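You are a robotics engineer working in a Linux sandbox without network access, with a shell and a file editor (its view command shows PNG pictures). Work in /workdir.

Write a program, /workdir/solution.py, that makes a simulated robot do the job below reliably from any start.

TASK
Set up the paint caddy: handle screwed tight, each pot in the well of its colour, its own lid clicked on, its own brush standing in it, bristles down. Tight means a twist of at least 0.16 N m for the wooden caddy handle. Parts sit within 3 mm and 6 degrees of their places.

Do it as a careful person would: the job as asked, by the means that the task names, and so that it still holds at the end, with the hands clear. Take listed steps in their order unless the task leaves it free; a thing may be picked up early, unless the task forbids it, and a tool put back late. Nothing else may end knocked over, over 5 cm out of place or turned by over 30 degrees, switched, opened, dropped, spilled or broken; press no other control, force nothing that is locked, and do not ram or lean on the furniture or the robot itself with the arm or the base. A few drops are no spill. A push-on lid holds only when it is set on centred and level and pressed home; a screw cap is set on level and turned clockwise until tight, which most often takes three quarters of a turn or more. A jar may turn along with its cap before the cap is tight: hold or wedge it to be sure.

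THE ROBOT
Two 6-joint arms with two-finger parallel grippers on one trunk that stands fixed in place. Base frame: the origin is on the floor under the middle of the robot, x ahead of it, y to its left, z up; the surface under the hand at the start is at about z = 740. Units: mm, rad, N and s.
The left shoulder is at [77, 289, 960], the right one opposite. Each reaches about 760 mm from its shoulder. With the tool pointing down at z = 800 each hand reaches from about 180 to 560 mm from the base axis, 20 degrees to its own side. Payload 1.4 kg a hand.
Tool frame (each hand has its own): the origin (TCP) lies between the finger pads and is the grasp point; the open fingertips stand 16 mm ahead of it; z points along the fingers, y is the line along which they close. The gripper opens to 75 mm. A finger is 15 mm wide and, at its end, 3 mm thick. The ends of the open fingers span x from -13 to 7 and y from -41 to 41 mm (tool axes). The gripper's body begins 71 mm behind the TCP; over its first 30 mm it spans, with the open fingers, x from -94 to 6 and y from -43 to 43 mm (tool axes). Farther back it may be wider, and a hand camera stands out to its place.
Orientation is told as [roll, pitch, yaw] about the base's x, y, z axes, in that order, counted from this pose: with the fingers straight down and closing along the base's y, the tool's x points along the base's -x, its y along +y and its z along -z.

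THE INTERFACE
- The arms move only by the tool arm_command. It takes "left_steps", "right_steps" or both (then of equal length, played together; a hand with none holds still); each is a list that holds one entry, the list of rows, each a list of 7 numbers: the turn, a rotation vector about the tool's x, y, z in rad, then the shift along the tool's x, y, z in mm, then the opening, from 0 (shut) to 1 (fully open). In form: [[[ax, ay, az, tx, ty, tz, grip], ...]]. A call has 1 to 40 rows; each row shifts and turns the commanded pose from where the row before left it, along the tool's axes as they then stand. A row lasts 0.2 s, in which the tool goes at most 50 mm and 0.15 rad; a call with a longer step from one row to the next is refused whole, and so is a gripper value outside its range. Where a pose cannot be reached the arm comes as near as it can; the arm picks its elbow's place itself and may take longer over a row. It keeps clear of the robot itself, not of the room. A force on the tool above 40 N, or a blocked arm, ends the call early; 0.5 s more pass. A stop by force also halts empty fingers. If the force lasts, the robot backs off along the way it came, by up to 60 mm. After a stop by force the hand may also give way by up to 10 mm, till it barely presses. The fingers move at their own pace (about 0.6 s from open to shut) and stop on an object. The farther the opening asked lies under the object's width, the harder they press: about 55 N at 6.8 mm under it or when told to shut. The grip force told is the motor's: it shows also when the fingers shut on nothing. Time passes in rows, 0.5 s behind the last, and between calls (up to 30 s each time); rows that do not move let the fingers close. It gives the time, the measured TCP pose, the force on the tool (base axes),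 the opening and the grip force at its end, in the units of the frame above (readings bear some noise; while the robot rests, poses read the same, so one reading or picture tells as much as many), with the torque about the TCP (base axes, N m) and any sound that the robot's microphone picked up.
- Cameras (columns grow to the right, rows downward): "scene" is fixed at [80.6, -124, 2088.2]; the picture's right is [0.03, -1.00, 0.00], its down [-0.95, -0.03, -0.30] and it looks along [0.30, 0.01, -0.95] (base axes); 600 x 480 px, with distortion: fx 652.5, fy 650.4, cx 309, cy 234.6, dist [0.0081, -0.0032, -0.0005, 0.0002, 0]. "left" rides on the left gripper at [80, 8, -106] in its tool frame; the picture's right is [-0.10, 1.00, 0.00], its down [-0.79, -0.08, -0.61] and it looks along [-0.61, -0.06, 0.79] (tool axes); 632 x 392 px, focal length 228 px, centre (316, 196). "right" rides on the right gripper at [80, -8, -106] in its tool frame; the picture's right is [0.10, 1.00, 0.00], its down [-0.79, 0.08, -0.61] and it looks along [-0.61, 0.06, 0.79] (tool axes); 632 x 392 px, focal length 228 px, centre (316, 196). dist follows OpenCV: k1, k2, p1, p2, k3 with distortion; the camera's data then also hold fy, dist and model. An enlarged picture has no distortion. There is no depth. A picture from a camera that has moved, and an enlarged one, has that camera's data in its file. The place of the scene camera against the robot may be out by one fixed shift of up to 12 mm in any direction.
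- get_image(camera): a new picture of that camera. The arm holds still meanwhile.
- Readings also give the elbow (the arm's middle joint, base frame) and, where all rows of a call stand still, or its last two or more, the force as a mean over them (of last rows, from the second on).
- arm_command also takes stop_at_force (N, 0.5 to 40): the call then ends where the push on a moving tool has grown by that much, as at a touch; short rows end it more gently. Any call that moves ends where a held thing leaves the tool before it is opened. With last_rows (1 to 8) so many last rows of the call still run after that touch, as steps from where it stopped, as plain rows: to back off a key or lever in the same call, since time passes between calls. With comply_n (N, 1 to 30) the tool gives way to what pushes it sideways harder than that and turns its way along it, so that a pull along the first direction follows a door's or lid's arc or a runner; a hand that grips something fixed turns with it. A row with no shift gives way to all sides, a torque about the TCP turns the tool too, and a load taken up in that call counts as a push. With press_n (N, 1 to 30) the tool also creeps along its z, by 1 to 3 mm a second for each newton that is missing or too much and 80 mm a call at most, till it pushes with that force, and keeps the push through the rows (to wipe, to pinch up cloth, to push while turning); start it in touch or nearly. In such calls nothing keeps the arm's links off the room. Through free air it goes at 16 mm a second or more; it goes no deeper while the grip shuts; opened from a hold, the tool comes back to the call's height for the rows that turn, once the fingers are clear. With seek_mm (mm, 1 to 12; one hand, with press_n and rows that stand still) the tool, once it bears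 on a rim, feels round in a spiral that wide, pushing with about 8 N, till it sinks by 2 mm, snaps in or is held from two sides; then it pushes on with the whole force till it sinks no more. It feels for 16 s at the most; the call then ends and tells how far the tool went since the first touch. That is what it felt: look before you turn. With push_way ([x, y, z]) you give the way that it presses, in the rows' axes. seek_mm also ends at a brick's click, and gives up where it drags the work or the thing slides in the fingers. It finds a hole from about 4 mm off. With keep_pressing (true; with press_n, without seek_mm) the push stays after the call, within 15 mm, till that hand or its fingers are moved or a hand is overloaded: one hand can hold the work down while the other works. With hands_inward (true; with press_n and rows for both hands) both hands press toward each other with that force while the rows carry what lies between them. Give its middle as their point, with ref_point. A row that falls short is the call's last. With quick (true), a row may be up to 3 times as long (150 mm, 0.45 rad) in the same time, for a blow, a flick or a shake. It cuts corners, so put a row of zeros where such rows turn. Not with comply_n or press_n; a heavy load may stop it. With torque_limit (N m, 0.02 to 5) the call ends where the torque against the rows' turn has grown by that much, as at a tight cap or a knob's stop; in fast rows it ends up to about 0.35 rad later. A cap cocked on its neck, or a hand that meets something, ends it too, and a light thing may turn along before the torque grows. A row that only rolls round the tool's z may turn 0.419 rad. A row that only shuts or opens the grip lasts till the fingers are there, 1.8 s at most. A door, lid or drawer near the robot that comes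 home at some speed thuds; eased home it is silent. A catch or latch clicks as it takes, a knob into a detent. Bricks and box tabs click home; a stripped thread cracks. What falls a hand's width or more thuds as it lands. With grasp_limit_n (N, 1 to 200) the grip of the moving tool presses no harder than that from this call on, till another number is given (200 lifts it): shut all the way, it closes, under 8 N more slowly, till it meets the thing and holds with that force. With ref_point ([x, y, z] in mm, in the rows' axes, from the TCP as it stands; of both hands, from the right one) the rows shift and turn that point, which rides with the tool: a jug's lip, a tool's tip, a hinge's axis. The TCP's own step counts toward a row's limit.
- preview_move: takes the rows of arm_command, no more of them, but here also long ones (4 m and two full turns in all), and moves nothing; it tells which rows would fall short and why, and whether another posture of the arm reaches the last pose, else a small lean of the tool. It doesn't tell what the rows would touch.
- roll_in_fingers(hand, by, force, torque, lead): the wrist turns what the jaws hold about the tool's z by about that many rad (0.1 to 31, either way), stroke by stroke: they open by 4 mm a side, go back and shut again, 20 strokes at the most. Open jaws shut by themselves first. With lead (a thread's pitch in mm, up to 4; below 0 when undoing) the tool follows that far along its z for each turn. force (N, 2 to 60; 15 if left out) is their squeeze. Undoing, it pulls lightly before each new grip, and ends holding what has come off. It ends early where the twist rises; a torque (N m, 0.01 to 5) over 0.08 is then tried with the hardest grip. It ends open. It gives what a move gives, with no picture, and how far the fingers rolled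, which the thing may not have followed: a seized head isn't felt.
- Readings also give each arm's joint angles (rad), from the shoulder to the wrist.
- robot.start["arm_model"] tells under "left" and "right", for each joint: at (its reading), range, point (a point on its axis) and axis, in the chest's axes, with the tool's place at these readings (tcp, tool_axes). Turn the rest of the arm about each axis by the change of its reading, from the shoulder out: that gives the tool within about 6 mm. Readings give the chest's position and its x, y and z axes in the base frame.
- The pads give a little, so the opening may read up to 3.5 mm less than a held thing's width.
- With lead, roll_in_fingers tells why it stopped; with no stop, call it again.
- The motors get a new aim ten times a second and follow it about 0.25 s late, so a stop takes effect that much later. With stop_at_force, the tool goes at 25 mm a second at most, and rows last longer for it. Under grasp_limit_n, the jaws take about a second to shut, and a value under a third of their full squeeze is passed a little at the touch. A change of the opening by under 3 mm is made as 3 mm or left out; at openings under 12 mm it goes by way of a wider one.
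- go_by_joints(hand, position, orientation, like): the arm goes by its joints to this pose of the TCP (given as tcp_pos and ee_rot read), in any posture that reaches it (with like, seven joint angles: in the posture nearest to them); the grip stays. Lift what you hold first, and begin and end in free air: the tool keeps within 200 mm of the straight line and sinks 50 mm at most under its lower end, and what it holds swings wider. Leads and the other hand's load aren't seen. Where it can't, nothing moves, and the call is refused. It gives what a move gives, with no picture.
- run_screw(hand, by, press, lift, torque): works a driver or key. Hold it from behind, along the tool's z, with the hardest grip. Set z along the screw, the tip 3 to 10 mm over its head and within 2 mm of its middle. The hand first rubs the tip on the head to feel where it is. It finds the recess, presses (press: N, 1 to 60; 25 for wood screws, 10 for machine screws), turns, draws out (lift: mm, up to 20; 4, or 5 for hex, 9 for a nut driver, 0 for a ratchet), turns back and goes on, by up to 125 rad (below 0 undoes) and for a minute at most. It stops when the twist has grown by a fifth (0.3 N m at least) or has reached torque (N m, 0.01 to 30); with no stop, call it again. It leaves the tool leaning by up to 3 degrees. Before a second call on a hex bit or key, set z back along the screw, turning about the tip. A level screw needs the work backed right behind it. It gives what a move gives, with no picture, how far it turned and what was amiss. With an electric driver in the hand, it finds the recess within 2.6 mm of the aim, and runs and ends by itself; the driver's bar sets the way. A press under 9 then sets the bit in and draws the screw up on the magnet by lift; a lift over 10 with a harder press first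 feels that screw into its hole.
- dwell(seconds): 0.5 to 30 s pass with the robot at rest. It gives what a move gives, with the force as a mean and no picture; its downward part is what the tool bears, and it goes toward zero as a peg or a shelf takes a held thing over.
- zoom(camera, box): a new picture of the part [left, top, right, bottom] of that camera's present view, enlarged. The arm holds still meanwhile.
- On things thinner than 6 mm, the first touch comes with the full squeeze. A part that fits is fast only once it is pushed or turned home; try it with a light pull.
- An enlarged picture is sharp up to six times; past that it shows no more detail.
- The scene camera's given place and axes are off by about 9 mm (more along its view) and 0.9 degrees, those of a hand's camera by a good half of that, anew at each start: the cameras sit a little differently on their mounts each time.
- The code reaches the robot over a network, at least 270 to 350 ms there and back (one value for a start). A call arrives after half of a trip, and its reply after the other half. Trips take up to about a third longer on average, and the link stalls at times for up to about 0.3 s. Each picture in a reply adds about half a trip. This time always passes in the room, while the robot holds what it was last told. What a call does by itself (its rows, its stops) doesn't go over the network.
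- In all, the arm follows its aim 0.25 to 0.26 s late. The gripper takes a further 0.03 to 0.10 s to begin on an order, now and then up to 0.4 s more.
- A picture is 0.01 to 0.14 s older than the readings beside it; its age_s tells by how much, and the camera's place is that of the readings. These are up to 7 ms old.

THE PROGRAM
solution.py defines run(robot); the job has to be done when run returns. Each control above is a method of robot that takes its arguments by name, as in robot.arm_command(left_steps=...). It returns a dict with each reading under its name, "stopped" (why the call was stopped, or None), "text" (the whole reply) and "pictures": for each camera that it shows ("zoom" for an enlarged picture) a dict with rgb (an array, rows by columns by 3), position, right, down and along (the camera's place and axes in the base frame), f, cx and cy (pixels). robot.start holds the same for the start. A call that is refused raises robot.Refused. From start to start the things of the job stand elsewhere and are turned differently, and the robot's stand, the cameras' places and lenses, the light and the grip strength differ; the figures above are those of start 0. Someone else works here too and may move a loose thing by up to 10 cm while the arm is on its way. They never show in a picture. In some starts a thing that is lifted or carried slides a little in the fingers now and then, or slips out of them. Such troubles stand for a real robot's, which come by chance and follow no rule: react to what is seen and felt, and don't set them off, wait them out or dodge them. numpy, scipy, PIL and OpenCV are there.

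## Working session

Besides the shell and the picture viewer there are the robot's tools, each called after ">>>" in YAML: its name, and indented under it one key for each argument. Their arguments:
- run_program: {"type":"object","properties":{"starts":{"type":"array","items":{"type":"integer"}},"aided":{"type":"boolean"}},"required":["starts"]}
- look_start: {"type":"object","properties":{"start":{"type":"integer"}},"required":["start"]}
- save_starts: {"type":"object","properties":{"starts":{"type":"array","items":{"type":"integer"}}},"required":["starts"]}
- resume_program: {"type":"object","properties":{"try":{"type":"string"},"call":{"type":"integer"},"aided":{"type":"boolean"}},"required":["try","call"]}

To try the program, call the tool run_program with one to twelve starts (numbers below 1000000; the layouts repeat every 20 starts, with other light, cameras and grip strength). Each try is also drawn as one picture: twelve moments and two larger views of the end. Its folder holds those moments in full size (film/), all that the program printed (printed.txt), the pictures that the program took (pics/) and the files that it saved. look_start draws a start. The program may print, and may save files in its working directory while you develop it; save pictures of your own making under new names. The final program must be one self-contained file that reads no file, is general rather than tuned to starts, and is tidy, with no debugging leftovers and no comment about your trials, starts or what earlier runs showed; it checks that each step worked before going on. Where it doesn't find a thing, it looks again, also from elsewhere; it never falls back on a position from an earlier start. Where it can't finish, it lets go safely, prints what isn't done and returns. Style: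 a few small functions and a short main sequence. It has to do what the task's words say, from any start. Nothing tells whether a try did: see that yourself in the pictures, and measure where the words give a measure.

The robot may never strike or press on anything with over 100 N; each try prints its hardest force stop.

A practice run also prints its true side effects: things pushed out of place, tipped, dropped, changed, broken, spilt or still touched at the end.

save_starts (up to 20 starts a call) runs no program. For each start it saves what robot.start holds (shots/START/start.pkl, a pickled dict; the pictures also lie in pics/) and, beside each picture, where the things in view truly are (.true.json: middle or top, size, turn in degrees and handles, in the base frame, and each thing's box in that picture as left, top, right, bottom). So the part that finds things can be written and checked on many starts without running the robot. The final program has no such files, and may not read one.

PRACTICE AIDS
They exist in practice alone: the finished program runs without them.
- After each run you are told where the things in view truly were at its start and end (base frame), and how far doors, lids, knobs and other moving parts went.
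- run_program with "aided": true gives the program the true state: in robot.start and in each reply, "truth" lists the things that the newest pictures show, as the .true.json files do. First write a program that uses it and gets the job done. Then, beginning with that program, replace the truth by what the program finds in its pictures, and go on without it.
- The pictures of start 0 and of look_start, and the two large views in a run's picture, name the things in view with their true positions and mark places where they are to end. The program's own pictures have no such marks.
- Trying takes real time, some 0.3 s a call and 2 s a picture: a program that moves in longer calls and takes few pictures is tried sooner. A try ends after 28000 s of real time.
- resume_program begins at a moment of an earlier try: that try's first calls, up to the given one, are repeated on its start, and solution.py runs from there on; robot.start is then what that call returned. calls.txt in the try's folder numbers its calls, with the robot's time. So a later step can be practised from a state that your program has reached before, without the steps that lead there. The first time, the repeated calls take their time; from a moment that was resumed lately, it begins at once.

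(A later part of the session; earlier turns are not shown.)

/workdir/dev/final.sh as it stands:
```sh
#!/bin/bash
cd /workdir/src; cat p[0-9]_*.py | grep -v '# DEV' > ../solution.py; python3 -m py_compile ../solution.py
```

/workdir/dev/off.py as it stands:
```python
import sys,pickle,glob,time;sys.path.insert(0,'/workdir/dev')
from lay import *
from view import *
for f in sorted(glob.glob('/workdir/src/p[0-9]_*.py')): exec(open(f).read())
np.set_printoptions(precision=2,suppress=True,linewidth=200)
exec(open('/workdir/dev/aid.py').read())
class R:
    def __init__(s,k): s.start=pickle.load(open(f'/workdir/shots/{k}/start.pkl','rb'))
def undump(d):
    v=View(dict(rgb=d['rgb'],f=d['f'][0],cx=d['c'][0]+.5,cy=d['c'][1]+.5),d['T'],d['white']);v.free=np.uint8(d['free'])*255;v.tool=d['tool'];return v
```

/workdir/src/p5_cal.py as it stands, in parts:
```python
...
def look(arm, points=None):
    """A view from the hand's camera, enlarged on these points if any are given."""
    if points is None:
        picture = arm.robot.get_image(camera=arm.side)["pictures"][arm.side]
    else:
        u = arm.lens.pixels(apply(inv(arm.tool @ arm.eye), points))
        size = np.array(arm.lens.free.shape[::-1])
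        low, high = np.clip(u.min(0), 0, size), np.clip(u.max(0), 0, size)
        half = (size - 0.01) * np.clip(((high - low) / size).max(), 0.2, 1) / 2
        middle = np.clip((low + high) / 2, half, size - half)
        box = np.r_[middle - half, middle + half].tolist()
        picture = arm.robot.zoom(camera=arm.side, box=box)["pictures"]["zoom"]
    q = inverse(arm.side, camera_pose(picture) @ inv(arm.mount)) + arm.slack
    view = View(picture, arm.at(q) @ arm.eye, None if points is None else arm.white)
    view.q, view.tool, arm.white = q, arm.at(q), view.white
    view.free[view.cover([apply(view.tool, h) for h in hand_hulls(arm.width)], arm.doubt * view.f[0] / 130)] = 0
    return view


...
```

```bash
cd /tmp; export OMP_NUM_THREADS=1 OPENBLAS_NUM_THREADS=1; (python3 /workdir/dev/pl.py 13 '[1]' 0 1 2 3 4 5 6 7 8 9 > /tmp/p0.txt 2>&1 & python3 /workdir/dev/pl.py 13 '[1]' 10 11 12 13 14 15 16 17 18 19 > /tmp/p1.txt 2>&1; wait); cat /tmp/p0.txt /tmp/p1.txt | cut -c1-200; cd /workdir; dev/final.sh; python3 dev/lint.py
```

```text
0 1 569 bLl37^ bHl35^ bHr29 rPl22 yPl37 gPl59 bPr52 rLr45^ rLl22 yLl29 gLr22 bLr15 rBr52 yBr37 gBr29 bBr22 49.3
1 1 461 bHl36_ bHr16^ bHl15 rPl22 yPl29 gPr37 bPl29 rLl15 yLl15 gLr22 bLr15 rBr45 yBr29 gBr22 bBr22 48.2
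2 1 500 bHl35^ bHl15 rPl7 yPl7 gPl52 bPl29 rLl15 yLl15 gLr22 bLr29 rBr52 yBr45 gBr29 bBr22 43.8
3 1 519 bHr22^ bHl22 rPl15 yPl29 gPr29 bPl37 rLl15 yLl15 gLr22 bLr22 rBr75 yBr45 gBr29 bBr22 45.3
4 1 490 bHr37^ bHl22 rPl7 yPl0 gPl59 bPr37 rLl15 yLl29 gLr15 bLr15 rBr52 yBr37 gBr22 bBr22 45.9
5 1 505 bHr12^ bHl15 rPl22 yPl59 gPl0 bPl0 rLr29 yLl15 gLr15^ gLl15 bLl29 rBr22 yBr29 gBr45 bBr52 45.2
6 1 641 bHr17_ bHr14^ bHr52 rPl15^ rPr37 yPl15^ yPr59 gPl22^ gPr52 bPr52 rLl45^ rLr37 yLr37 gLr45 bLr45 rBr52 yBr45 gBr52 bBr52 59.5
7 1 502 bHr39_ bHl14^ bHr15 rPl7 yPl29 gPr45 bPr37 rLr29 yLl15 gLr15 bLr15 rBr37 yBr29 gBr22 bBr22 51.4
8 1 531 bHr20^ bHr22 rPr45 yPr52 gPl29^ gPr37 bPl15^ bPr22 rLr22 yLr29 gLr22 bLr22 rBr29 yBr29 gBr29 bBr29 49.5
9 1 525 bHr9_ bHl14^ bHl22 rPl0 yPl7 gPl59 bPl37 rLl22 yLl29 gLr22 bLl15^ bLr15 rBr75 yBr52 gBr45 bBr45 51.4
10 1 505 bHr30^ bHl15 rPl15 yPl45 gPl7 bPl29 rLr29^ rLl15 yLl15 gLl7 bLl22 rBr75 yBr52 gBr37 bBr29 45.6
11 1 470 bHr26^ bHl15 rPl7 yPl0 gPr45 bPl22 rLr29^ rLl15 yLl15 gLr15 bLr15 rBr67 yBr37 gBr22 bBr15 48.7
12 1 535 bHl20^ bHl37 rPl15 yPl29 gPl52 bPl59 rLl15 yLl22 gLr22 bLr15 rBr59 yBr45 gBr29 bBr29 42.7
13 1 597 bHr14^ bHl22 rPr37 yPl52 gPl37 bPl0 rLr29 yLl22 gLl15 bLl15 rBr75 yBr45 gBr45 bBr52 45.9
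14 1 421 bHr35^ bHl15 rPl15 yPl29 gPl45 bPl0 rLl29 yLl14 gLl0 bLl15 rBl29 yBl45 gBr52 bBl22 45.9
15 1 473 bHl28^ bHl15 rPl0 yPl0 gPl0 bPl15 rLl15 yLl15 gLl15 bLl14 rBl52 yBl59 gBr37 bBr29 49.7
16 1 513 bLl37^ bHr35^ bHl15 rPl7 yPl0 gPl45 bPl22 rLl29 yLl15 gLr29 bLr15 rBr67 yBr59 gBr37 bBr29 49.7
17 1 514 bHr20^ bHl15 rPl7 yPl29 gPl45 bPl29 rLl15 yLl15 gLr22 bLr15 rBr59 yBr45 gBr29 bBr22 48.6
18 1 487 bHl17^ bHl15 rPl22 yPl7 gPl29 bPl0 rLl22 yLl14 gLl15 bLl29 rBr29 yBr29 gBr52 bBl45 44.7
19 1 501 bHr1_ bHl16^ bHl15 rPl15 yPl29 gPl14 bPr7 rLl15 yLl15 gLr15 bLl22 rBr67 yBr45 gBr29 bBr22 55.3
long __init__ 30
unused arg outline eye
undefined set()
```

>>> run_program:
  starts: [187,188,189,190,191,192,193,194,195,196]

```text
start 187: the program ran to its end; ended at 1522 s after 711 calls; force stops 0; side effects: none; picture: runs/060_start187/film.png
truly, at the start (base frame, mm): paint caddy middle [459.0, -57.0, 764.0], turned -91.0 degrees; red paint pot middle [396.0, 249.0, 771.0], turned -36.0 degrees; red chubby brush middle [509.0, -369.0, 822.0], turned -107.0 degrees; yellow paint pot middle [531.0, 333.0, 771.0], turned -46.0 degrees; yellow chubby brush middle [496.0, -413.0, 822.0], turned -107.0 degrees; green paint pot middle [575.0, 46.0, 771.0], turned -127.0 degrees; green chubby brush middle [482.0, -457.0, 822.0], turned -107.0 degrees; blue paint pot middle [616.0, -66.0, 771.0], turned 147.0 degrees; blue chubby brush middle [522.0, -325.0, 822.0], turned -107.0 degrees; wooden caddy handle middle [652.0, -312.0, 757.0], turned 153.0 degrees; red funnel lid middle [589.0, -208.0, 751.0], turned 21.0 degrees; yellow funnel lid middle [299.0, 117.0, 751.0], turned 112.0 degrees; green funnel lid middle [351.0, -443.0, 751.0], turned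 -15.0 degrees; blue funnel lid middle [336.0, -90.0, 751.0], turned 164.0 degrees; brush block middle [502.0, -391.0, 764.0], turned -107.0 degrees
truly, at the end (base frame, mm): paint caddy middle [459.0, -58.0, 764.0], turned -91.0 degrees; red paint pot middle [467.0, 79.0, 779.0], turned -55.0 degrees; red chubby brush middle [467.0, 78.0, 826.0], turned -59.0 degrees; yellow paint pot middle [465.0, 3.0, 779.0], turned -125.0 degrees; yellow chubby brush middle [465.0, 3.0, 827.0], turned -5.0 degrees; green paint pot middle [464.0, -121.0, 779.0], turned -159.0 degrees; green chubby brush middle [463.0, -122.0, 827.0], turned -66.0 degrees; blue paint pot middle [463.0, -196.0, 779.0], turned 121.0 degrees; blue chubby brush middle [463.0, -197.0, 827.0], turned -83.0 degrees; wooden caddy handle middle [465.0, -58.0, 827.0], turned 138.0 degrees; red funnel lid middle [467.0, 79.0, 811.0], turned 44.0 degrees; yellow funnel lid middle [465.0, 3.0, 811.0], turned 93.0 degrees; green funnel lid middle [464.0, -121.0, 811.0], turned 86.0 degrees; blue funnel lid middle [463.0, -196.0, 811.0], turned 144.0 degrees; brush block middle [502.0, -391.0, 764.0], turned -107.0 degrees
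The caddy is set up.

start 188: the program ran to its end; ended at 412 s after 153 calls; force stops 0; side effects: none; picture: runs/060_start188/film.png
truly, at the start (base frame, mm): paint caddy middle [560.0, -290.0, 764.0], turned -91.0 degrees; red paint pot middle [309.0, 279.0, 771.0], turned 3.0 degrees; red chubby brush middle [460.0, -292.0, 822.0], turned -90.0 degrees; yellow paint pot middle [553.0, 188.0, 771.0], turned -124.0 degrees; yellow chubby brush middle [460.0, -338.0, 822.0], turned -90.0 degrees; green paint pot middle [637.0, 220.0, 771.0], turned -46.0 degrees; green chubby brush middle [460.0, -384.0, 822.0], turned -90.0 degrees; blue paint pot middle [512.0, 379.0, 771.0], turned 95.0 degrees; blue chubby brush middle [460.0, -246.0, 822.0], turned -90.0 degrees; wooden caddy handle middle [275.0, -122.0, 757.0], turned -98.0 degrees; red funnel lid middle [397.0, 109.0, 751.0], turned 151.0 degrees; yellow funnel lid middle [496.0, 85.0, 751.0], turned -169.0 degrees; green funnel lid middle [280.0, 42.0, 751.0], turned -127.0 degrees; blue funnel lid middle [496.0, -2.0, 751.0], turned -20.0 degrees; brush block middle [460.0, -315.0, 764.0], turned -90.0 degrees
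truly, at the end (base frame, mm): paint caddy middle [560.0, -290.0, 764.0], turned -91.0 degrees; red paint pot middle [309.0, 279.0, 771.0], turned 3.0 degrees; red chubby brush middle [460.0, -292.0, 822.0], turned -90.0 degrees; yellow paint pot middle [553.0, 188.0, 771.0], turned -124.0 degrees; yellow chubby brush middle [460.0, -338.0, 822.0], turned -90.0 degrees; green paint pot middle [637.0, 220.0, 771.0], turned -46.0 degrees; green chubby brush middle [460.0, -384.0, 822.0], turned -90.0 degrees; blue paint pot middle [512.0, 379.0, 771.0], turned 95.0 degrees; blue chubby brush middle [460.0, -246.0, 822.0], turned -90.0 degrees; wooden caddy handle middle [275.0, -122.0, 757.0], turned -98.0 degrees; red funnel lid middle [397.0, 109.0, 751.0], turned 151.0 degrees; yellow funnel lid middle [496.0, 85.0, 751.0], turned -169.0 degrees; green funnel lid middle [280.0, 42.0, 751.0], turned -127.0 degrees; blue funnel lid middle [496.0, -2.0, 751.0], turned -20.0 degrees; brush block middle [460.0, -315.0, 764.0], turned -90.0 degrees
Giving up: the caddy does not keep still
Not done: brown handle, red pot, yellow pot, green pot, blue pot, red lid, yellow lid, green lid, blue lid, red brush, yellow brush, green brush, blue brush

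start 189: the program ran to its end; ended at 1774 s after 837 calls; force stops 0; side effects: none; picture: runs/060_start189/film.png
truly, at the start (base frame, mm): paint caddy middle [485.0, 33.0, 764.0], turned -77.0 degrees; red paint pot middle [418.0, 415.0, 771.0], turned -170.0 degrees; red chubby brush middle [663.0, -209.0, 822.0], turned -83.0 degrees; yellow paint pot middle [420.0, 270.0, 771.0], turned -57.0 degrees; yellow chubby brush middle [669.0, -255.0, 822.0], turned -83.0 degrees; green paint pot middle [659.0, 25.0, 771.0], turned 113.0 degrees; green chubby brush middle [674.0, -301.0, 822.0], turned -83.0 degrees; blue paint pot middle [598.0, 411.0, 771.0], turned -49.0 degrees; blue chubby brush middle [658.0, -164.0, 822.0], turned -83.0 degrees; wooden caddy handle middle [488.0, -211.0, 757.0], turned -165.0 degrees; red funnel lid middle [328.0, -190.0, 751.0], turned 65.0 degrees; yellow funnel lid middle [572.0, 270.0, 751.0], turned -67.0 degrees; green funnel lid middle [378.0, -303.0, 751.0], turned -86.0 degrees; blue funnel lid middle [323.0, 288.0, 751.0], turned 41.0 degrees; brush block middle [666.0, -232.0, 764.0], turned -83.0 degrees
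truly, at the end (base frame, mm): paint caddy middle [485.0, 34.0, 764.0], turned -77.0 degrees; red paint pot middle [462.0, 169.0, 779.0], turned 129.0 degrees; red chubby brush middle [462.0, 170.0, 826.0], turned -41.0 degrees; yellow paint pot middle [477.0, 96.0, 779.0], turned -111.0 degrees; yellow chubby brush middle [476.0, 96.0, 826.0], turned -15.0 degrees; green paint pot middle [504.0, -25.0, 779.0], turned -176.0 degrees; green chubby brush middle [503.0, -26.0, 827.0], turned -52.0 degrees; blue paint pot middle [520.0, -99.0, 779.0], turned -109.0 degrees; blue chubby brush middle [520.0, -100.0, 827.0], turned -70.0 degrees; wooden caddy handle middle [491.0, 35.0, 827.0], turned -13.0 degrees; red funnel lid middle [462.0, 169.0, 811.0], turned 111.0 degrees; yellow funnel lid middle [477.0, 96.0, 811.0], turned -98.0 degrees; green funnel lid middle [504.0, -25.0, 811.0], turned -22.0 degrees; blue funnel lid middle [520.0, -99.0, 811.0], turned -47.0 degrees
Setback: a part slipped from the fingers
The caddy is set up.

start 190: the program ran to its end; ended at 1678 s after 784 calls; force stops 0; side effects: none; picture: runs/060_start190/film.png
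truly, at the start (base frame, mm): paint caddy middle [463.0, 111.0, 764.0], turned -85.0 degrees; red paint pot middle [494.0, 466.0, 771.0], turned -97.0 degrees; red chubby brush middle [498.0, -217.0, 822.0], turned -98.0 degrees; yellow paint pot middle [682.0, 419.0, 771.0], turned 130.0 degrees; yellow chubby brush middle [491.0, -263.0, 822.0], turned -98.0 degrees; green paint pot middle [349.0, 215.0, 771.0], turned -180.0 degrees; green chubby brush middle [485.0, -308.0, 822.0], turned -98.0 degrees; blue paint pot middle [587.0, 85.0, 771.0], turned -84.0 degrees; blue chubby brush middle [504.0, -172.0, 822.0], turned -98.0 degrees; wooden caddy handle middle [609.0, -238.0, 757.0], turned -35.0 degrees; red funnel lid middle [596.0, -32.0, 751.0], turned 135.0 degrees; yellow funnel lid middle [330.0, 328.0, 751.0], turned 63.0 degrees; green funnel lid middle [331.0, 107.0, 751.0], turned -112.0 degrees; blue funnel lid middle [597.0, 297.0, 751.0], turned -67.0 degrees; brush block middle [494.0, -240.0, 764.0], turned -98.0 degrees
truly, at the end (base frame, mm): paint caddy middle [463.0, 110.0, 764.0], turned -85.0 degrees; red paint pot middle [456.0, 246.0, 779.0], turned -132.0 degrees; red chubby brush middle [456.0, 247.0, 826.0], turned -38.0 degrees; yellow paint pot middle [463.0, 171.0, 779.0], turned 33.0 degrees; yellow chubby brush middle [463.0, 172.0, 826.0], turned -38.0 degrees; green paint pot middle [474.0, 48.0, 779.0], turned 138.0 degrees; green chubby brush middle [474.0, 47.0, 826.0], turned -56.0 degrees; blue paint pot middle [481.0, -27.0, 779.0], turned -96.0 degrees; blue chubby brush middle [480.0, -27.0, 826.0], turned -80.0 degrees; wooden caddy handle middle [469.0, 110.0, 827.0], turned -152.0 degrees; red funnel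 lid middle [456.0, 246.0, 811.0], turned -168.0 degrees; yellow funnel lid middle [463.0, 171.0, 811.0], turned -17.0 degrees; green funnel lid middle [474.0, 48.0, 811.0], turned -111.0 degrees; blue funnel lid middle [481.0, -27.0, 811.0], turned -79.0 degrees
Setback: the yellow pot is not where it was
The caddy is set up.

start 191: the program ran to its end; ended at 1521 s after 735 calls; force stops 0; side effects: none; picture: runs/060_start191/film.png
truly, at the start (base frame, mm): paint caddy middle [450.0, 32.0, 764.0], turned -103.0 degrees; red paint pot middle [421.0, 338.0, 771.0], turned 103.0 degrees; red chubby brush middle [426.0, -340.0, 822.0], turned -62.0 degrees; yellow paint pot middle [270.0, 314.0, 771.0], turned 16.0 degrees; yellow chubby brush middle [448.0, -380.0, 822.0], turned -62.0 degrees; green paint pot middle [585.0, 75.0, 771.0], turned -70.0 degrees; green chubby brush middle [470.0, -420.0, 822.0], turned -62.0 degrees; blue paint pot middle [559.0, 331.0, 771.0], turned 106.0 degrees; blue chubby brush middle [404.0, -299.0, 822.0], turned -62.0 degrees; wooden caddy handle middle [597.0, -190.0, 757.0], turned -75.0 degrees; red funnel lid middle [604.0, -76.0, 751.0], turned -127.0 degrees; yellow funnel lid middle [282.0, -63.0, 751.0], turned 165.0 degrees; green funnel lid middle [314.0, -187.0, 751.0], turned 106.0 degrees; blue funnel lid middle [309.0, 66.0, 751.0], turned 20.0 degrees; brush block middle [437.0, -360.0, 764.0], turned -62.0 degrees
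truly, at the end (base frame, mm): paint caddy middle [450.0, 30.0, 764.0], turned -103.0 degrees; red paint pot middle [488.0, 161.0, 779.0], turned 76.0 degrees; red chubby brush middle [489.0, 161.0, 826.0], turned -44.0 degrees; yellow paint pot middle [471.0, 89.0, 779.0], turned 1.0 degrees; yellow chubby brush middle [471.0, 88.0, 827.0], turned -3.0 degrees; green paint pot middle [442.0, -32.0, 779.0], turned -77.0 degrees; green chubby brush middle [442.0, -33.0, 826.0], turned -9.0 degrees; blue paint pot middle [425.0, -105.0, 779.0], turned 32.0 degrees; blue chubby brush middle [424.0, -106.0, 826.0], turned -31.0 degrees; wooden caddy handle middle [456.0, 29.0, 827.0], turned -63.0 degrees; red funnel lid middle [488.0, 161.0, 811.0], turned -91.0 degrees; yellow funnel lid middle [471.0, 89.0, 811.0], turned 121.0 degrees; green funnel lid middle [442.0, -32.0, 811.0], turned 153.0 degrees; blue funnel lid middle [425.0, -105.0, 811.0], turned -5.0 degrees; brush block middle [437.0, -360.0, 764.0], turned -62.0 degrees
The caddy is set up.

start 192: the program ran to its end; ended at 1613 s after 770 calls; force stops 0; side effects: none; picture: runs/060_start192/film.png
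truly, at the start (base frame, mm): paint caddy middle [530.0, 0.0, 764.0], turned -90.0 degrees; red paint pot middle [512.0, 400.0, 771.0], turned 93.0 degrees; red chubby brush middle [518.0, -344.0, 822.0], turned -119.0 degrees; yellow paint pot middle [409.0, 218.0, 771.0], turned 1.0 degrees; yellow chubby brush middle [495.0, -384.0, 822.0], turned -119.0 degrees; green paint pot middle [639.0, 170.0, 771.0], turned -163.0 degrees; green chubby brush middle [473.0, -424.0, 822.0], turned -119.0 degrees; blue paint pot middle [634.0, 16.0, 771.0], turned 148.0 degrees; blue chubby brush middle [540.0, -303.0, 822.0], turned -119.0 degrees; wooden caddy handle middle [419.0, 66.0, 757.0], turned -93.0 degrees; red funnel lid middle [421.0, -59.0, 751.0], turned 40.0 degrees; yellow funnel lid middle [502.0, 272.0, 751.0], turned -170.0 degrees; green funnel lid middle [397.0, -168.0, 751.0], turned 16.0 degrees; blue funnel lid middle [320.0, 109.0, 751.0], turned -132.0 degrees; brush block middle [507.0, -364.0, 764.0], turned -119.0 degrees
truly, at the end (base frame, mm): paint caddy middle [528.0, 0.0, 764.0], turned -90.0 degrees; red paint pot middle [535.0, 138.0, 779.0], turned 64.0 degrees; red chubby brush middle [534.0, 137.0, 826.0], turned -60.0 degrees; yellow paint pot middle [534.0, 63.0, 779.0], turned -53.0 degrees; yellow chubby brush middle [534.0, 63.0, 826.0], turned -34.0 degrees; green paint pot middle [534.0, -61.0, 779.0], turned -86.0 degrees; green chubby brush middle [534.0, -61.0, 827.0], turned -77.0 degrees; blue paint pot middle [534.0, -137.0, 779.0], turned -139.0 degrees; blue chubby brush middle [535.0, -136.0, 826.0], turned -102.0 degrees; wooden caddy handle middle [534.0, 0.0, 827.0], turned 121.0 degrees; red funnel lid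 middle [535.0, 138.0, 811.0], turned 58.0 degrees; yellow funnel lid middle [534.0, 63.0, 811.0], turned 134.0 degrees; green funnel lid middle [534.0, -61.0, 811.0], turned 64.0 degrees; blue funnel lid middle [534.0, -137.0, 811.0], turned -169.0 degrees; brush block middle [506.0, -364.0, 764.0], turned -119.0 degrees
The caddy is set up.

start 193: the program ran to its end; ended at 1815 s after 878 calls; force stops 0; side effects: none; picture: runs/060_start193/film.png
truly, at the start (base frame, mm): paint caddy middle [527.0, 79.0, 764.0], turned 122.0 degrees; red paint pot middle [279.0, 277.0, 771.0], turned -134.0 degrees; red chubby brush middle [546.0, -226.0, 822.0], turned -69.0 degrees; yellow paint pot middle [531.0, 411.0, 771.0], turned -8.0 degrees; yellow chubby brush middle [563.0, -270.0, 822.0], turned -69.0 degrees; green paint pot middle [654.0, 371.0, 771.0], turned -8.0 degrees; green chubby brush middle [579.0, -313.0, 822.0], turned -69.0 degrees; blue paint pot middle [336.0, 157.0, 771.0], turned -32.0 degrees; blue chubby brush middle [530.0, -183.0, 822.0], turned -69.0 degrees; wooden caddy handle middle [440.0, -153.0, 757.0], turned -111.0 degrees; red funnel lid middle [347.0, -237.0, 751.0], turned -159.0 degrees; yellow funnel lid middle [331.0, 397.0, 751.0], turned 131.0 degrees; green funnel lid middle [290.0, -112.0, 751.0], turned 116.0 degrees; blue funnel lid middle [313.0, 8.0, 751.0], turned -170.0 degrees; brush block middle [555.0, -248.0, 764.0], turned -69.0 degrees
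truly, at the end (base frame, mm): paint caddy middle [527.0, 77.0, 764.0], turned 122.0 degrees; red paint pot middle [593.0, -43.0, 779.0], turned -176.0 degrees; red chubby brush middle [593.0, -43.0, 827.0], turned -99.0 degrees; yellow paint pot middle [555.0, 21.0, 779.0], turned 88.0 degrees; yellow chubby brush middle [555.0, 20.0, 826.0], turned -25.0 degrees; green paint pot middle [489.0, 126.0, 779.0], turned -48.0 degrees; green chubby brush middle [490.0, 126.0, 826.0], turned -13.0 degrees; blue paint pot middle [450.0, 190.0, 779.0], turned -41.0 degrees; blue chubby brush middle [451.0, 190.0, 826.0], turned -7.0 degrees; wooden caddy handle middle [522.0, 74.0, 827.0], turned -15.0 degrees; red funnel lid middle [593.0, -43.0, 811.0], turned -174.0 degrees; yellow funnel lid middle [555.0, 21.0, 811.0], turned 66.0 degrees; green funnel lid middle [489.0, 126.0, 811.0], turned 124.0 degrees; blue funnel lid middle [450.0, 190.0, 811.0], turned -137.0 degrees
Setback: a part slipped from the fingers
Setback: a part slipped from the fingers
The caddy is set up.

start 194: the program ran to its end; ended at 1886 s after 868 calls; force stops 0; side effects: none; picture: runs/060_start194/film.png
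truly, at the start (base frame, mm): paint caddy middle [430.0, 250.0, 764.0], turned -90.0 degrees; red paint pot middle [460.0, 508.0, 771.0], turned 3.0 degrees; red chubby brush middle [505.0, -41.0, 822.0], turned -58.0 degrees; yellow paint pot middle [574.0, 389.0, 771.0], turned 138.0 degrees; yellow chubby brush middle [529.0, -80.0, 822.0], turned -58.0 degrees; green paint pot middle [590.0, 672.0, 771.0], turned 2.0 degrees; green chubby brush middle [554.0, -119.0, 822.0], turned -58.0 degrees; blue paint pot middle [326.0, 155.0, 771.0], turned -77.0 degrees; blue chubby brush middle [480.0, -2.0, 822.0], turned -58.0 degrees; wooden caddy handle middle [363.0, -219.0, 757.0], turned 74.0 degrees; red funnel lid middle [587.0, 276.0, 751.0], turned 102.0 degrees; yellow funnel lid middle [230.0, 372.0, 751.0], turned -78.0 degrees; green funnel lid middle [367.0, -24.0, 751.0], turned -164.0 degrees; blue funnel lid middle [269.0, 249.0, 751.0], turned 119.0 degrees; brush block middle [517.0, -61.0, 764.0], turned -58.0 degrees; leaflet middle [752.0, 341.0, 873.0], turned -88.0 degrees
truly, at the end (base frame, mm): paint caddy middle [431.0, 250.0, 764.0], turned -90.0 degrees; red paint pot middle [437.0, 387.0, 779.0], turned -16.0 degrees; red chubby brush middle [436.0, 386.0, 826.0], turned -3.0 degrees; yellow paint pot middle [436.0, 311.0, 779.0], turned 59.0 degrees; yellow chubby brush middle [436.0, 311.0, 826.0], turned -16.0 degrees; green paint pot middle [437.0, 188.0, 779.0], turned 54.0 degrees; green chubby brush middle [438.0, 188.0, 826.0], turned -29.0 degrees; blue paint pot middle [436.0, 113.0, 779.0], turned -85.0 degrees; blue chubby brush middle [435.0, 114.0, 826.0], turned -50.0 degrees; wooden caddy handle middle [437.0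, 250.0, 827.0], turned -25.0 degrees; red funnel lid middle [437.0, 387.0, 811.0], turned -180.0 degrees; yellow funnel lid middle [436.0, 311.0, 811.0], turned 36.0 degrees; green funnel lid middle [437.0, 188.0, 811.0], turned -149.0 degrees; blue funnel lid middle [436.0, 113.0, 811.0], turned 166.0 degrees
Setback: the red pot is not where it was
Setback: a part slipped from the fingers
The caddy is set up.

start 195: the program ran to its end; ended at 1761 s after 824 calls; force stops 0; side effects: none; picture: runs/060_start195/film.png
truly, at the start (base frame, mm): paint caddy middle [430.0, 150.0, 764.0], turned -90.0 degrees; red paint pot middle [357.0, 497.0, 771.0], turned 9.0 degrees; red chubby brush middle [531.0, -158.0, 822.0], turned -128.0 degrees; yellow paint pot middle [321.0, 203.0, 771.0], turned 174.0 degrees; yellow chubby brush middle [503.0, -195.0, 822.0], turned -128.0 degrees; green paint pot middle [440.0, 408.0, 771.0], turned -53.0 degrees; green chubby brush middle [475.0, -231.0, 822.0], turned -128.0 degrees; blue paint pot middle [528.0, 169.0, 771.0], turned -39.0 degrees; blue chubby brush middle [559.0, -122.0, 822.0], turned -128.0 degrees; wooden caddy handle middle [316.0, 93.0, 757.0], turned -129.0 degrees; red funnel lid middle [364.0, -127.0, 751.0], turned -102.0 degrees; yellow funnel lid middle [332.0, 391.0, 751.0], turned 18.0 degrees; green funnel lid middle [532.0, 34.0, 751.0], turned -23.0 degrees; blue funnel lid middle [230.0, 252.0, 751.0], turned -58.0 degrees; brush block middle [517.0, -176.0, 764.0], turned -128.0 degrees; leaflet middle [694.0, 172.0, 873.0], turned -93.0 degrees
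truly, at the end (base frame, mm): paint caddy middle [428.0, 151.0, 764.0], turned -91.0 degrees; red paint pot middle [436.0, 288.0, 779.0], turned -23.0 degrees; red chubby brush middle [437.0, 288.0, 827.0], turned -135.0 degrees; yellow paint pot middle [435.0, 212.0, 779.0], turned -111.0 degrees; yellow chubby brush middle [435.0, 211.0, 827.0], turned -74.0 degrees; green paint pot middle [433.0, 89.0, 779.0], turned -112.0 degrees; green chubby brush middle [434.0, 89.0, 827.0], turned -87.0 degrees; blue paint pot middle [432.0, 13.0, 779.0], turned -72.0 degrees; blue chubby brush middle [431.0, 12.0, 827.0], turned -105.0 degrees; wooden caddy handle middle [434.0, 151.0, 827.0], turned 69.0 degrees; red funnel lid middle [436.0, 288.0, 811.0], turned -48.0 degrees; yellow funnel lid middle [435.0, 212.0, 811.0], turned -86.0 degrees; green funnel lid middle [433.0, 89.0, 811.0], turned 12.0 degrees; blue funnel lid middle [432.0, 13.0, 811.0], turned -144.0 degrees
Setback: a part slipped from the fingers
The caddy is set up.

start 196: the program ran to its end; ended at 1525 s after 723 calls; force stops 0; side effects: none; picture: runs/060_start196/film.png
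truly, at the start (base frame, mm): paint caddy middle [495.0, 94.0, 764.0], turned -94.0 degrees; red paint pot middle [296.0, 167.0, 771.0], turned 150.0 degrees; red chubby brush middle [494.0, -200.0, 822.0], turned -83.0 degrees; yellow paint pot middle [449.0, 339.0, 771.0], turned -69.0 degrees; yellow chubby brush middle [500.0, -245.0, 822.0], turned -83.0 degrees; green paint pot middle [571.0, 333.0, 771.0], turned -52.0 degrees; green chubby brush middle [506.0, -291.0, 822.0], turned -83.0 degrees; blue paint pot middle [434.0, 498.0, 771.0], turned -175.0 degrees; blue chubby brush middle [489.0, -154.0, 822.0], turned -83.0 degrees; wooden caddy handle middle [643.0, -219.0, 757.0], turned -54.0 degrees; red funnel lid middle [611.0, 239.0, 751.0], turned -98.0 degrees; yellow funnel lid middle [385.0, 73.0, 751.0], turned -30.0 degrees; green funnel lid middle [318.0, -214.0, 751.0], turned 162.0 degrees; blue funnel lid middle [619.0, 31.0, 751.0], turned 55.0 degrees; brush block middle [497.0, -222.0, 764.0], turned -83.0 degrees
truly, at the end (base frame, mm): paint caddy middle [496.0, 93.0, 764.0], turned -94.0 degrees; red paint pot middle [511.0, 229.0, 779.0], turned 177.0 degrees; red chubby brush middle [512.0, 230.0, 826.0], turned -39.0 degrees; yellow paint pot middle [506.0, 155.0, 779.0], turned -18.0 degrees; yellow chubby brush middle [506.0, 155.0, 826.0], turned -54.0 degrees; green paint pot middle [498.0, 31.0, 779.0], turned -94.0 degrees; green chubby brush middle [498.0, 30.0, 827.0], turned -44.0 degrees; blue paint pot middle [492.0, -44.0, 779.0], turned 107.0 degrees; blue chubby brush middle [492.0, -45.0, 827.0], turned -69.0 degrees; wooden caddy handle middle [502.0, 93.0, 827.0], turned -36.0 degrees; red funnel lid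 middle [511.0, 229.0, 811.0], turned -90.0 degrees; yellow funnel lid middle [506.0, 155.0, 811.0], turned -69.0 degrees; green funnel lid middle [498.0, 31.0, 811.0], turned -179.0 degrees; blue funnel lid middle [492.0, -44.0, 811.0], turned 20.0 degrees
The caddy is set up.
```

```bash
cd /workdir; sed -n 60,142p src/p5_cal.py; cat src/p2_vision.py; cut -d' ' -f1,2,4 runs/060_start188/calls.txt | grep -v arm_command | tr '\n' ';' | sed 's/get_image/i/g'; ls runs/060_start188/pics | grep png | tr '\n' ' '
```

```text
def solve_errors(arm, sightings, caddy, freedom):
    """Fit the arm's errors, and the caddy's place on the table as far as it is free, to the sightings.

    A sighting holds joint readings, the caddy in the camera's frame and its covariance.
    """
    Q, seen, covariances = (np.array(column) for column in zip(*sightings))
    spread = np.r_[[0.03, 0.015, 0.015, 0.05, 0.05, 0.05], [7] * 3, [0.006] * 3, 0.2, [10, 10, 15], [0.015] * 2,
                   np.array([100, 100, 0.3]) * freedom]

    def placed(x):
        return nudged(caddy, [x[18], x[19], 0, 0, 0, x[20]])

    def misses(x, dq=0):
        return difference(seen, inv(arm.at(Q + dq, x[:18]) @ nudged(arm.mount, x[6:12])) @ placed(x))

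    x = np.r_[arm.errors, 0, 0, 0]
    loose = np.stack([misses(x, dq) - misses(x) for dq in np.eye(6) * 0.001], -1)
    weights = inv(np.linalg.cholesky(2 * covariances + loose @ loose.swapaxes(1, 2)))
    for _ in range(4):
        miss, J = jacobian(lambda x: np.r_[(weights @ misses(x)[..., None]).ravel(), x / spread], x, spread * 1e-3)
        x = x - spread * np.linalg.lstsq(J * spread, miss, rcond=None)[0]
    arm.errors = x[:18]
    return placed(x), norm(miss[:-len(x)].reshape(-1, 6), axis=1)


def calibration_poses(arm, caddy, count):
    """Poses high over the table from which the caddy is in view, as unlike each other as can be."""
    rng, n, aim = np.random.default_rng(0), 8000, caddy.pose[:3, 3]
    places = rng.uniform([220, aim[1] - 350, 940], [520, aim[1] + 350, 1020], (n, 3))
    T = tool_pose(places, rng.uniform(-2, 2, n), rng.uniform(-0.4, 0.9, n)) @ pose(about(0, rng.uniform(-0.5, 0.5, n)))
    T = T[(arm.room(T) > 0.08) & (T[:, 1, 3] * SIDES[arm.side] > -150)]
    corners = apply(caddy.pose, [[x, y, 0] for x in (-150, 0, 150) for y in (-45, 45)])
    u = arm.lens.pixels(apply(inv(T @ arm.eye), corners))
    inside = ((u > [30, 15]) & (u < [600, 150])).all(-1).sum(-1)
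    eye = (T @ arm.eye)[:, :3, 3]
    keep = (inside >= 4) & (eye[:, 2] > 970) & (unit(eye - aim)[:, 2] > 0.45) & (eye[:, 0] > 170)
    T, q, near = T[keep], arm.joints(T[keep]), 1 - norm(eye[keep] - aim, axis=1) / 1000
    chosen = [int(np.argmax(near))]
    while len(chosen) < count:
        chosen.append(int(np.argmax(norm(q[:, None] - q[chosen], axis=2).min(1) * near)))
    return T[[chosen[0]] + sorted(chosen[1:], key=lambda i: q[i, 5])]


def sight_caddy(world, arm):
    """Look at the caddy from many poses, fitting the arm's errors on the way."""
    for attempt in range(3):
        if attempt or world.caddy.pose is None:
            find_caddy(world, arm)
        sightings = []
        for T in calibration_poses(arm, world.caddy, 11):
            arm.swing(T)
            view = look(arm)
            fit = spot_caddy(world, view, False)
            shot(view, 'cal: %d %.2f' % (fit.count, fit.share), [fit], [(world.caddy, fit.pose)])  # DEV
            if fit.good(90, 0.75):
                sightings.append((view.q, inv(view.T) @ fit.pose, fit.covariance))
                world.caddy.pose, misses = solve_errors(arm, sightings, world.caddy.pose, 1)
        print('cal', arm.side, misses, world.caddy.pose[:2, 3], np.degrees(arm.errors[:6]), arm.errors[6:9], arm.errors[12:16], np.degrees(arm.errors[16:]))  # DEV
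        if len(sightings) >= 6 and max(misses) < 5:
            arm.swing(parking(arm))
            return sightings, world.caddy.pose
    raise Trouble(f"the {arm.side} arm could not be calibrated")


def calibrate(world):
    """Calibrate both arms in one frame. The first makes sure that the caddy stayed where it was."""
    left, right = world.arms
    for arm in world.arms:
        arm.swing(parking(arm))
    for _ in range(3):
        (first, A), (second, B) = sight_caddy(world, left), sight_caddy(world, right)
        for arm, sightings in ((left, first), (right, second)):
            world.caddy.pose, _ = solve_errors(arm, sightings, nudged(A, difference(A, B) / 2), 1e-4)
            arm.doubt = 1
        left.swing(calibration_poses(left, world.caddy, 1)[0])
        fit = spot_caddy(world, look(left), False)
        left.swing(parking(left))
        print('check', fit.count, fit.share, difference(world.caddy.pose, fit.pose))  # DEV
        if fit.good(90, 0.75) and norm(fit.pose[:2, 3] - world.caddy.pose[:2, 3]) < 6:
            return
    raise Trouble("the caddy does not keep still")


# ---------------------------------------------------------------- seeing

TINTS = {"red": (1, 14, 0.45, 1.2), "yellow": (50, 11, 0.55, 1.2),      # hue, its spread,
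         "green": (123, 35, 0.28, 1.2), "blue": (222, 30, 0.35, 1.2),   # saturation from, to
         "pale": (42, 12, 0.17, 0.45), "brown": (28, 9, 0.3, 0.62)}


def ramp(x, width):
    return np.clip(x / width + 0.5, 0, 1)


def sample(image, pixels):
    """Values from 0 to 1 out of an image of whole numbers."""
    values = cv2.remap(image, pixels.astype(np.float32), None, cv2.INTER_LINEAR)
    return values / np.float32(np.iinfo(image.dtype).max)


class View:
    """A picture with its camera's pose. Pixels that are not free are hidden by the hand."""

    def __init__(self, picture, T, white=None):
        rgb = picture["rgb"].astype(np.float32)
        if white is None:
            top, bottom = rgb.max(2), rgb.min(2)
            grey = (bottom > 0.7 * top) & (top < 250)
            white = np.median(rgb[grey & (top >= np.percentile(top[grey], 50))], 0)
        self.T, self.rgb, self.white = T, picture["rgb"], white
        self.f = np.array([picture["f"], picture.get("fy", picture["f"])])
        self.centre = np.array([picture["cx"], picture["cy"]]) - 0.5
        self.light = np.uint16(cv2.GaussianBlur((rgb / 255) ** 2.2, (0, 0), 0.6) * 65534)
        self.free = np.full(rgb.shape[:2], 255, np.uint8)
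        self.maps = {"any": self.free.copy()}

    def map(self, tint):
        """How much each pixel looks like this tint. A glossy one may be washed out."""
        if tint not in self.maps:
            hue, spread, low, high = TINTS[tint.split()[-1]]
            H, S, V = cv2.split(cv2.cvtColor(cv2.GaussianBlur(self.rgb / self.white, (0, 0), 0.6), cv2.COLOR_RGB2HSV))
            lit = ramp(V - 0.6, 0.3) if tint == "pale" else ramp(V - 0.1, 0.08)
            strong = (ramp(S - low, 0.1) + ramp(S - (0.15 if "glossy" in tint else low), 0.1)) / 2
            like = ramp(spread - abs((H - hue + 180) % 360 - 180), spread * 0.4)
            self.maps[tint] = np.uint8(255 * like * strong * ramp(high - S, 0.1) * lit)
        return self.maps[tint]

    def pixels(self, points):
        v = (points - self.T[:3, 3]) @ self.T[:3, :3]
        u = v[..., :2] / np.maximum(v[..., 2:], 1) * self.f + self.centre
        return np.where(v[..., 2:] > 1, np.clip(u, -2e4, 2e4), -2e4)

    def scale(self, point):
        """Pixels per mm at this point."""
        return self.f[0] / max((point - self.T[:3, 3]) @ self.T[:3, 2], 30)

    def cover(self, hulls, margin=0):
        """The pixels that these convex sets of points take up."""
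        mask = np.zeros(self.free.shape, np.uint8)
        for points in hulls:
            u = self.pixels(points)
            u = u[u[:, 0] > -2e4]
            if len(u) > 2:
                cv2.fillConvexPoly(mask, cv2.convexHull(np.int32(u * 8)), 1, shift=3)
        return cv2.dilate(mask, np.ones((2 * int(margin) + 1,) * 2, np.uint8)) > 0

    def edges(self, tints, points, tangents, normals, reach, fine):
        """Look across a predicted outline for where its tint ends or, if fine, for any edge."""
        u, inner = self.pixels(points), self.pixels(points - 2.5 * normals)
        across = unit(self.pixels(points + tangents) - u)[:, ::-1] * [1, -1]
        across *= np.sign(((u - inner) * across).sum(1))[:, None]
        offsets = np.arange(-reach - 4, reach + 4.1, 0.5)
        spots = np.concatenate([u[:, None] + across[:, None] * offsets[:, None], inner[:, None]], 1)
        inside = np.zeros(spots.shape[:2])
        for tint in set(tints):
            inside[tints == tint] = sample(self.map(tint), spots[tints == tint])
        anchor, inside, spots = inside[:, -1:], uniform_filter1d(inside[:, :-1], 5, axis=1), spots[:, :-1]
        light = sample(self.light, spots) * (255 / self.white) ** 2.2
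        contrast = norm(np.gradient(light, axis=1), axis=2)
        sharp = contrast / (uniform_filter1d(norm(light, axis=2), 9, axis=1) + 0.05)
        free = uniform_filter1d(sample(self.free, spots), 11, axis=1) > 0.99
        drop = np.clip(np.roll(inside, 4, 1) - np.roll(inside, -4, 1), 0, 1)
        if fine:
            drop = np.maximum(drop, 0.6 * np.minimum(2 * anchor, 1) * ramp(sharp - 0.035, 0.03))
        drop *= free * (abs(offsets) <= reach)
        row = np.arange(len(u))
        best = np.argmax(drop * sharp ** 0.5 * np.exp(-0.5 * (offsets / reach) ** 2), 1).clip(4, len(offsets) - 5)
        found = drop[row, best] > 0.3
        best += np.argmax(contrast[row[:, None], best[:, None] + np.arange(-2, 3)], 1) - 2
        a, b, c = (contrast[row, best + k] for k in (-1, 0, 1))
        offset = offsets[best] + np.clip((c - a) / np.maximum(2 * b - a - c, 1e-6), -2, 2) / 4
        return u + across * offset[:, None], across, found, free[:, len(offsets) // 2]


def unhidden(points, eye, others):
    """Which points can be seen from eye past the other things."""
    steps = np.r_[2:20:2, 20:200:5]
    sights = points[:, None] + unit(eye - points)[:, None] * steps[:, None]
    clear = np.ones(len(points), bool)
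    for other in others:
        if other.distance(sights[::8, ::3]).min() < 40:
            clear &= (other.distance(sights) > np.minimum(0.15 * steps - 1, 1)).all(1)
    return clear


class Fit:
    """A thing's pose, refined until its outline lies on the edges in the views.

    spread is how far the guess may be off along and about the thing's own axes.
    """

    def __init__(self, thing, views, guess, spread, reach=8.0, others=()):
        spread, x = np.maximum(spread, 1e-6), np.zeros(6)
        others = [other for other in others if other is not thing]
        for stage, share in enumerate((1, 0.7, 0.5, 0.3, 0.15, 0.08, 0)):
            T, seen, self.visible = nudged(guess, x), [], 0
            for view in views:
                outline = thing.outline(apply(inv(T), view.T[:3, 3]))
                clear = unhidden(apply(T, outline[1]), view.T[:3, 3], others)
                if not clear.any():
                    continue
                tints, points, tangents, normals = (column[clear] for column in outline)
                scale = view.scale(T[:3, 3])
                span = np.clip(reach * share * scale, 3, 60)
                u, across, found, free = view.edges(tints, apply(T, points), tangents @ T[:3, :3].T,
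                                                    normals @ T[:3, :3].T, span, stage > 3)
                seen.append((view, points[found], u[found], across[found], max(span / 4, 0.7, scale / 4)))
                self.visible += (free & (found | (tints != "any"))).sum()

            def misses(x):
                T = nudged(guess, x)
                return np.concatenate([[]] + [((view.pixels(apply(T, points)) - u) * across).sum(1) / width
                                              for view, points, u, across, width in seen])

            for _ in range(3):
                miss, J = jacobian(misses, x, [1e-2] * 3 + [1e-4] * 3)
                weighted = J.T / (1 + miss ** 2) ** 1.5
                self.covariance = inv(weighted @ J + np.diag(spread ** -2.0))
                x = x - self.covariance @ (weighted @ miss + x / spread ** 2)
        self.pose = nudged(guess, x)
        self.count, self.weight = int((abs(misses(x)) < 2).sum()), (1 / (1 + misses(x) ** 2)).sum()
        self.share = self.count / max(self.visible, self.count, 1)
        self.seen, self.miss = seen, misses(x)  # DEV

    def good(self, count=25, share=0.6):
        return self.count >= count and self.share >= share
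4 10.6 i;6 14.7 i;8 19.5 i;10 24.2 i;12 29.5 i;14 34.8 i;16 39.3 i;18 43.7 i;20 48.7 i;22 53.0 i;24 57.7 i;26 61.9 i;28 66.1 i;31 77.1 i;33 83.5 i;35 87.9 i;37 93.2 i;39 97.8 i;41 103.0 i;43 107.4 i;45 113.0 i;47 119.3 i;49 124.3 i;51 129.2 i;54 142.2 i;57 155.7 i;59 161.6 i;61 165.3 i;63 170.1 i;65 174.4 i;67 177.9 i;69 182.1 i;71 186.2 i;73 189.8 i;75 194.6 i;77 198.7 i;80 209.1 i;82 215.1 i;84 220.1 i;86 225.1 i;88 229.8 i;90 234.1 i;92 239.8 i;94 244.3 i;96 249.2 i;98 254.3 i;100 259.1 i;103 272.8 i;106 286.2 i;108 292.0 i;110 295.7 i;112 300.5 i;114 304.8 i;116 308.3 i;118 312.4 i;120 316.4 i;122 320.1 i;124 324.9 i;126 329.2 i;129 339.9 i;131 348.5 i;133 353.5 i;135 358.4 i;137 363.2 i;139 367.9 i;141 373.8 i;143 378.4 i;145 383.0 i;147 388.0 i;149 392.1 i;152 405.6 i;000_left.png 000_right.png 000_scene.png 005_left.png 008_left.png 010_left.png 013_left.png 016_left.png 019_left.png 021_left.png 024_left.png 026_left.png 029_left.png 032_left.png 034_left.png 037_left.png 041_right.png 044_right.png 046_right.png 049_right.png 051_right.png 054_right.png 057_right.png 060_right.png 063_right.png 065_right.png 068_right.png 072_left.png 076_left.png 078_left.png 081_left.png 083_left.png 086_left.png 088_left.png 090_left.png 093_left.png 095_left.png 097_left.png 100_left.png 103_right.png 106_right.png 108_right.png 111_right.png 113_right.png 116_right.png 118_right.png 120_right.png 123_right.png 125_right.png 127_right.png 131_left.png 135_left.png 137_left.png 139_left.png 141_left.png 144_left.png 146_left.png 148_left.png 150_left.png 152_left.png 155_left.png 157_left.png 160_right.png 163_right.png 165_right.png 167_right.png 169_right.png 172_right.png 174_right.png 176_right.png 178_right.png 181_right.png 183_right.png 186_left.png 
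```

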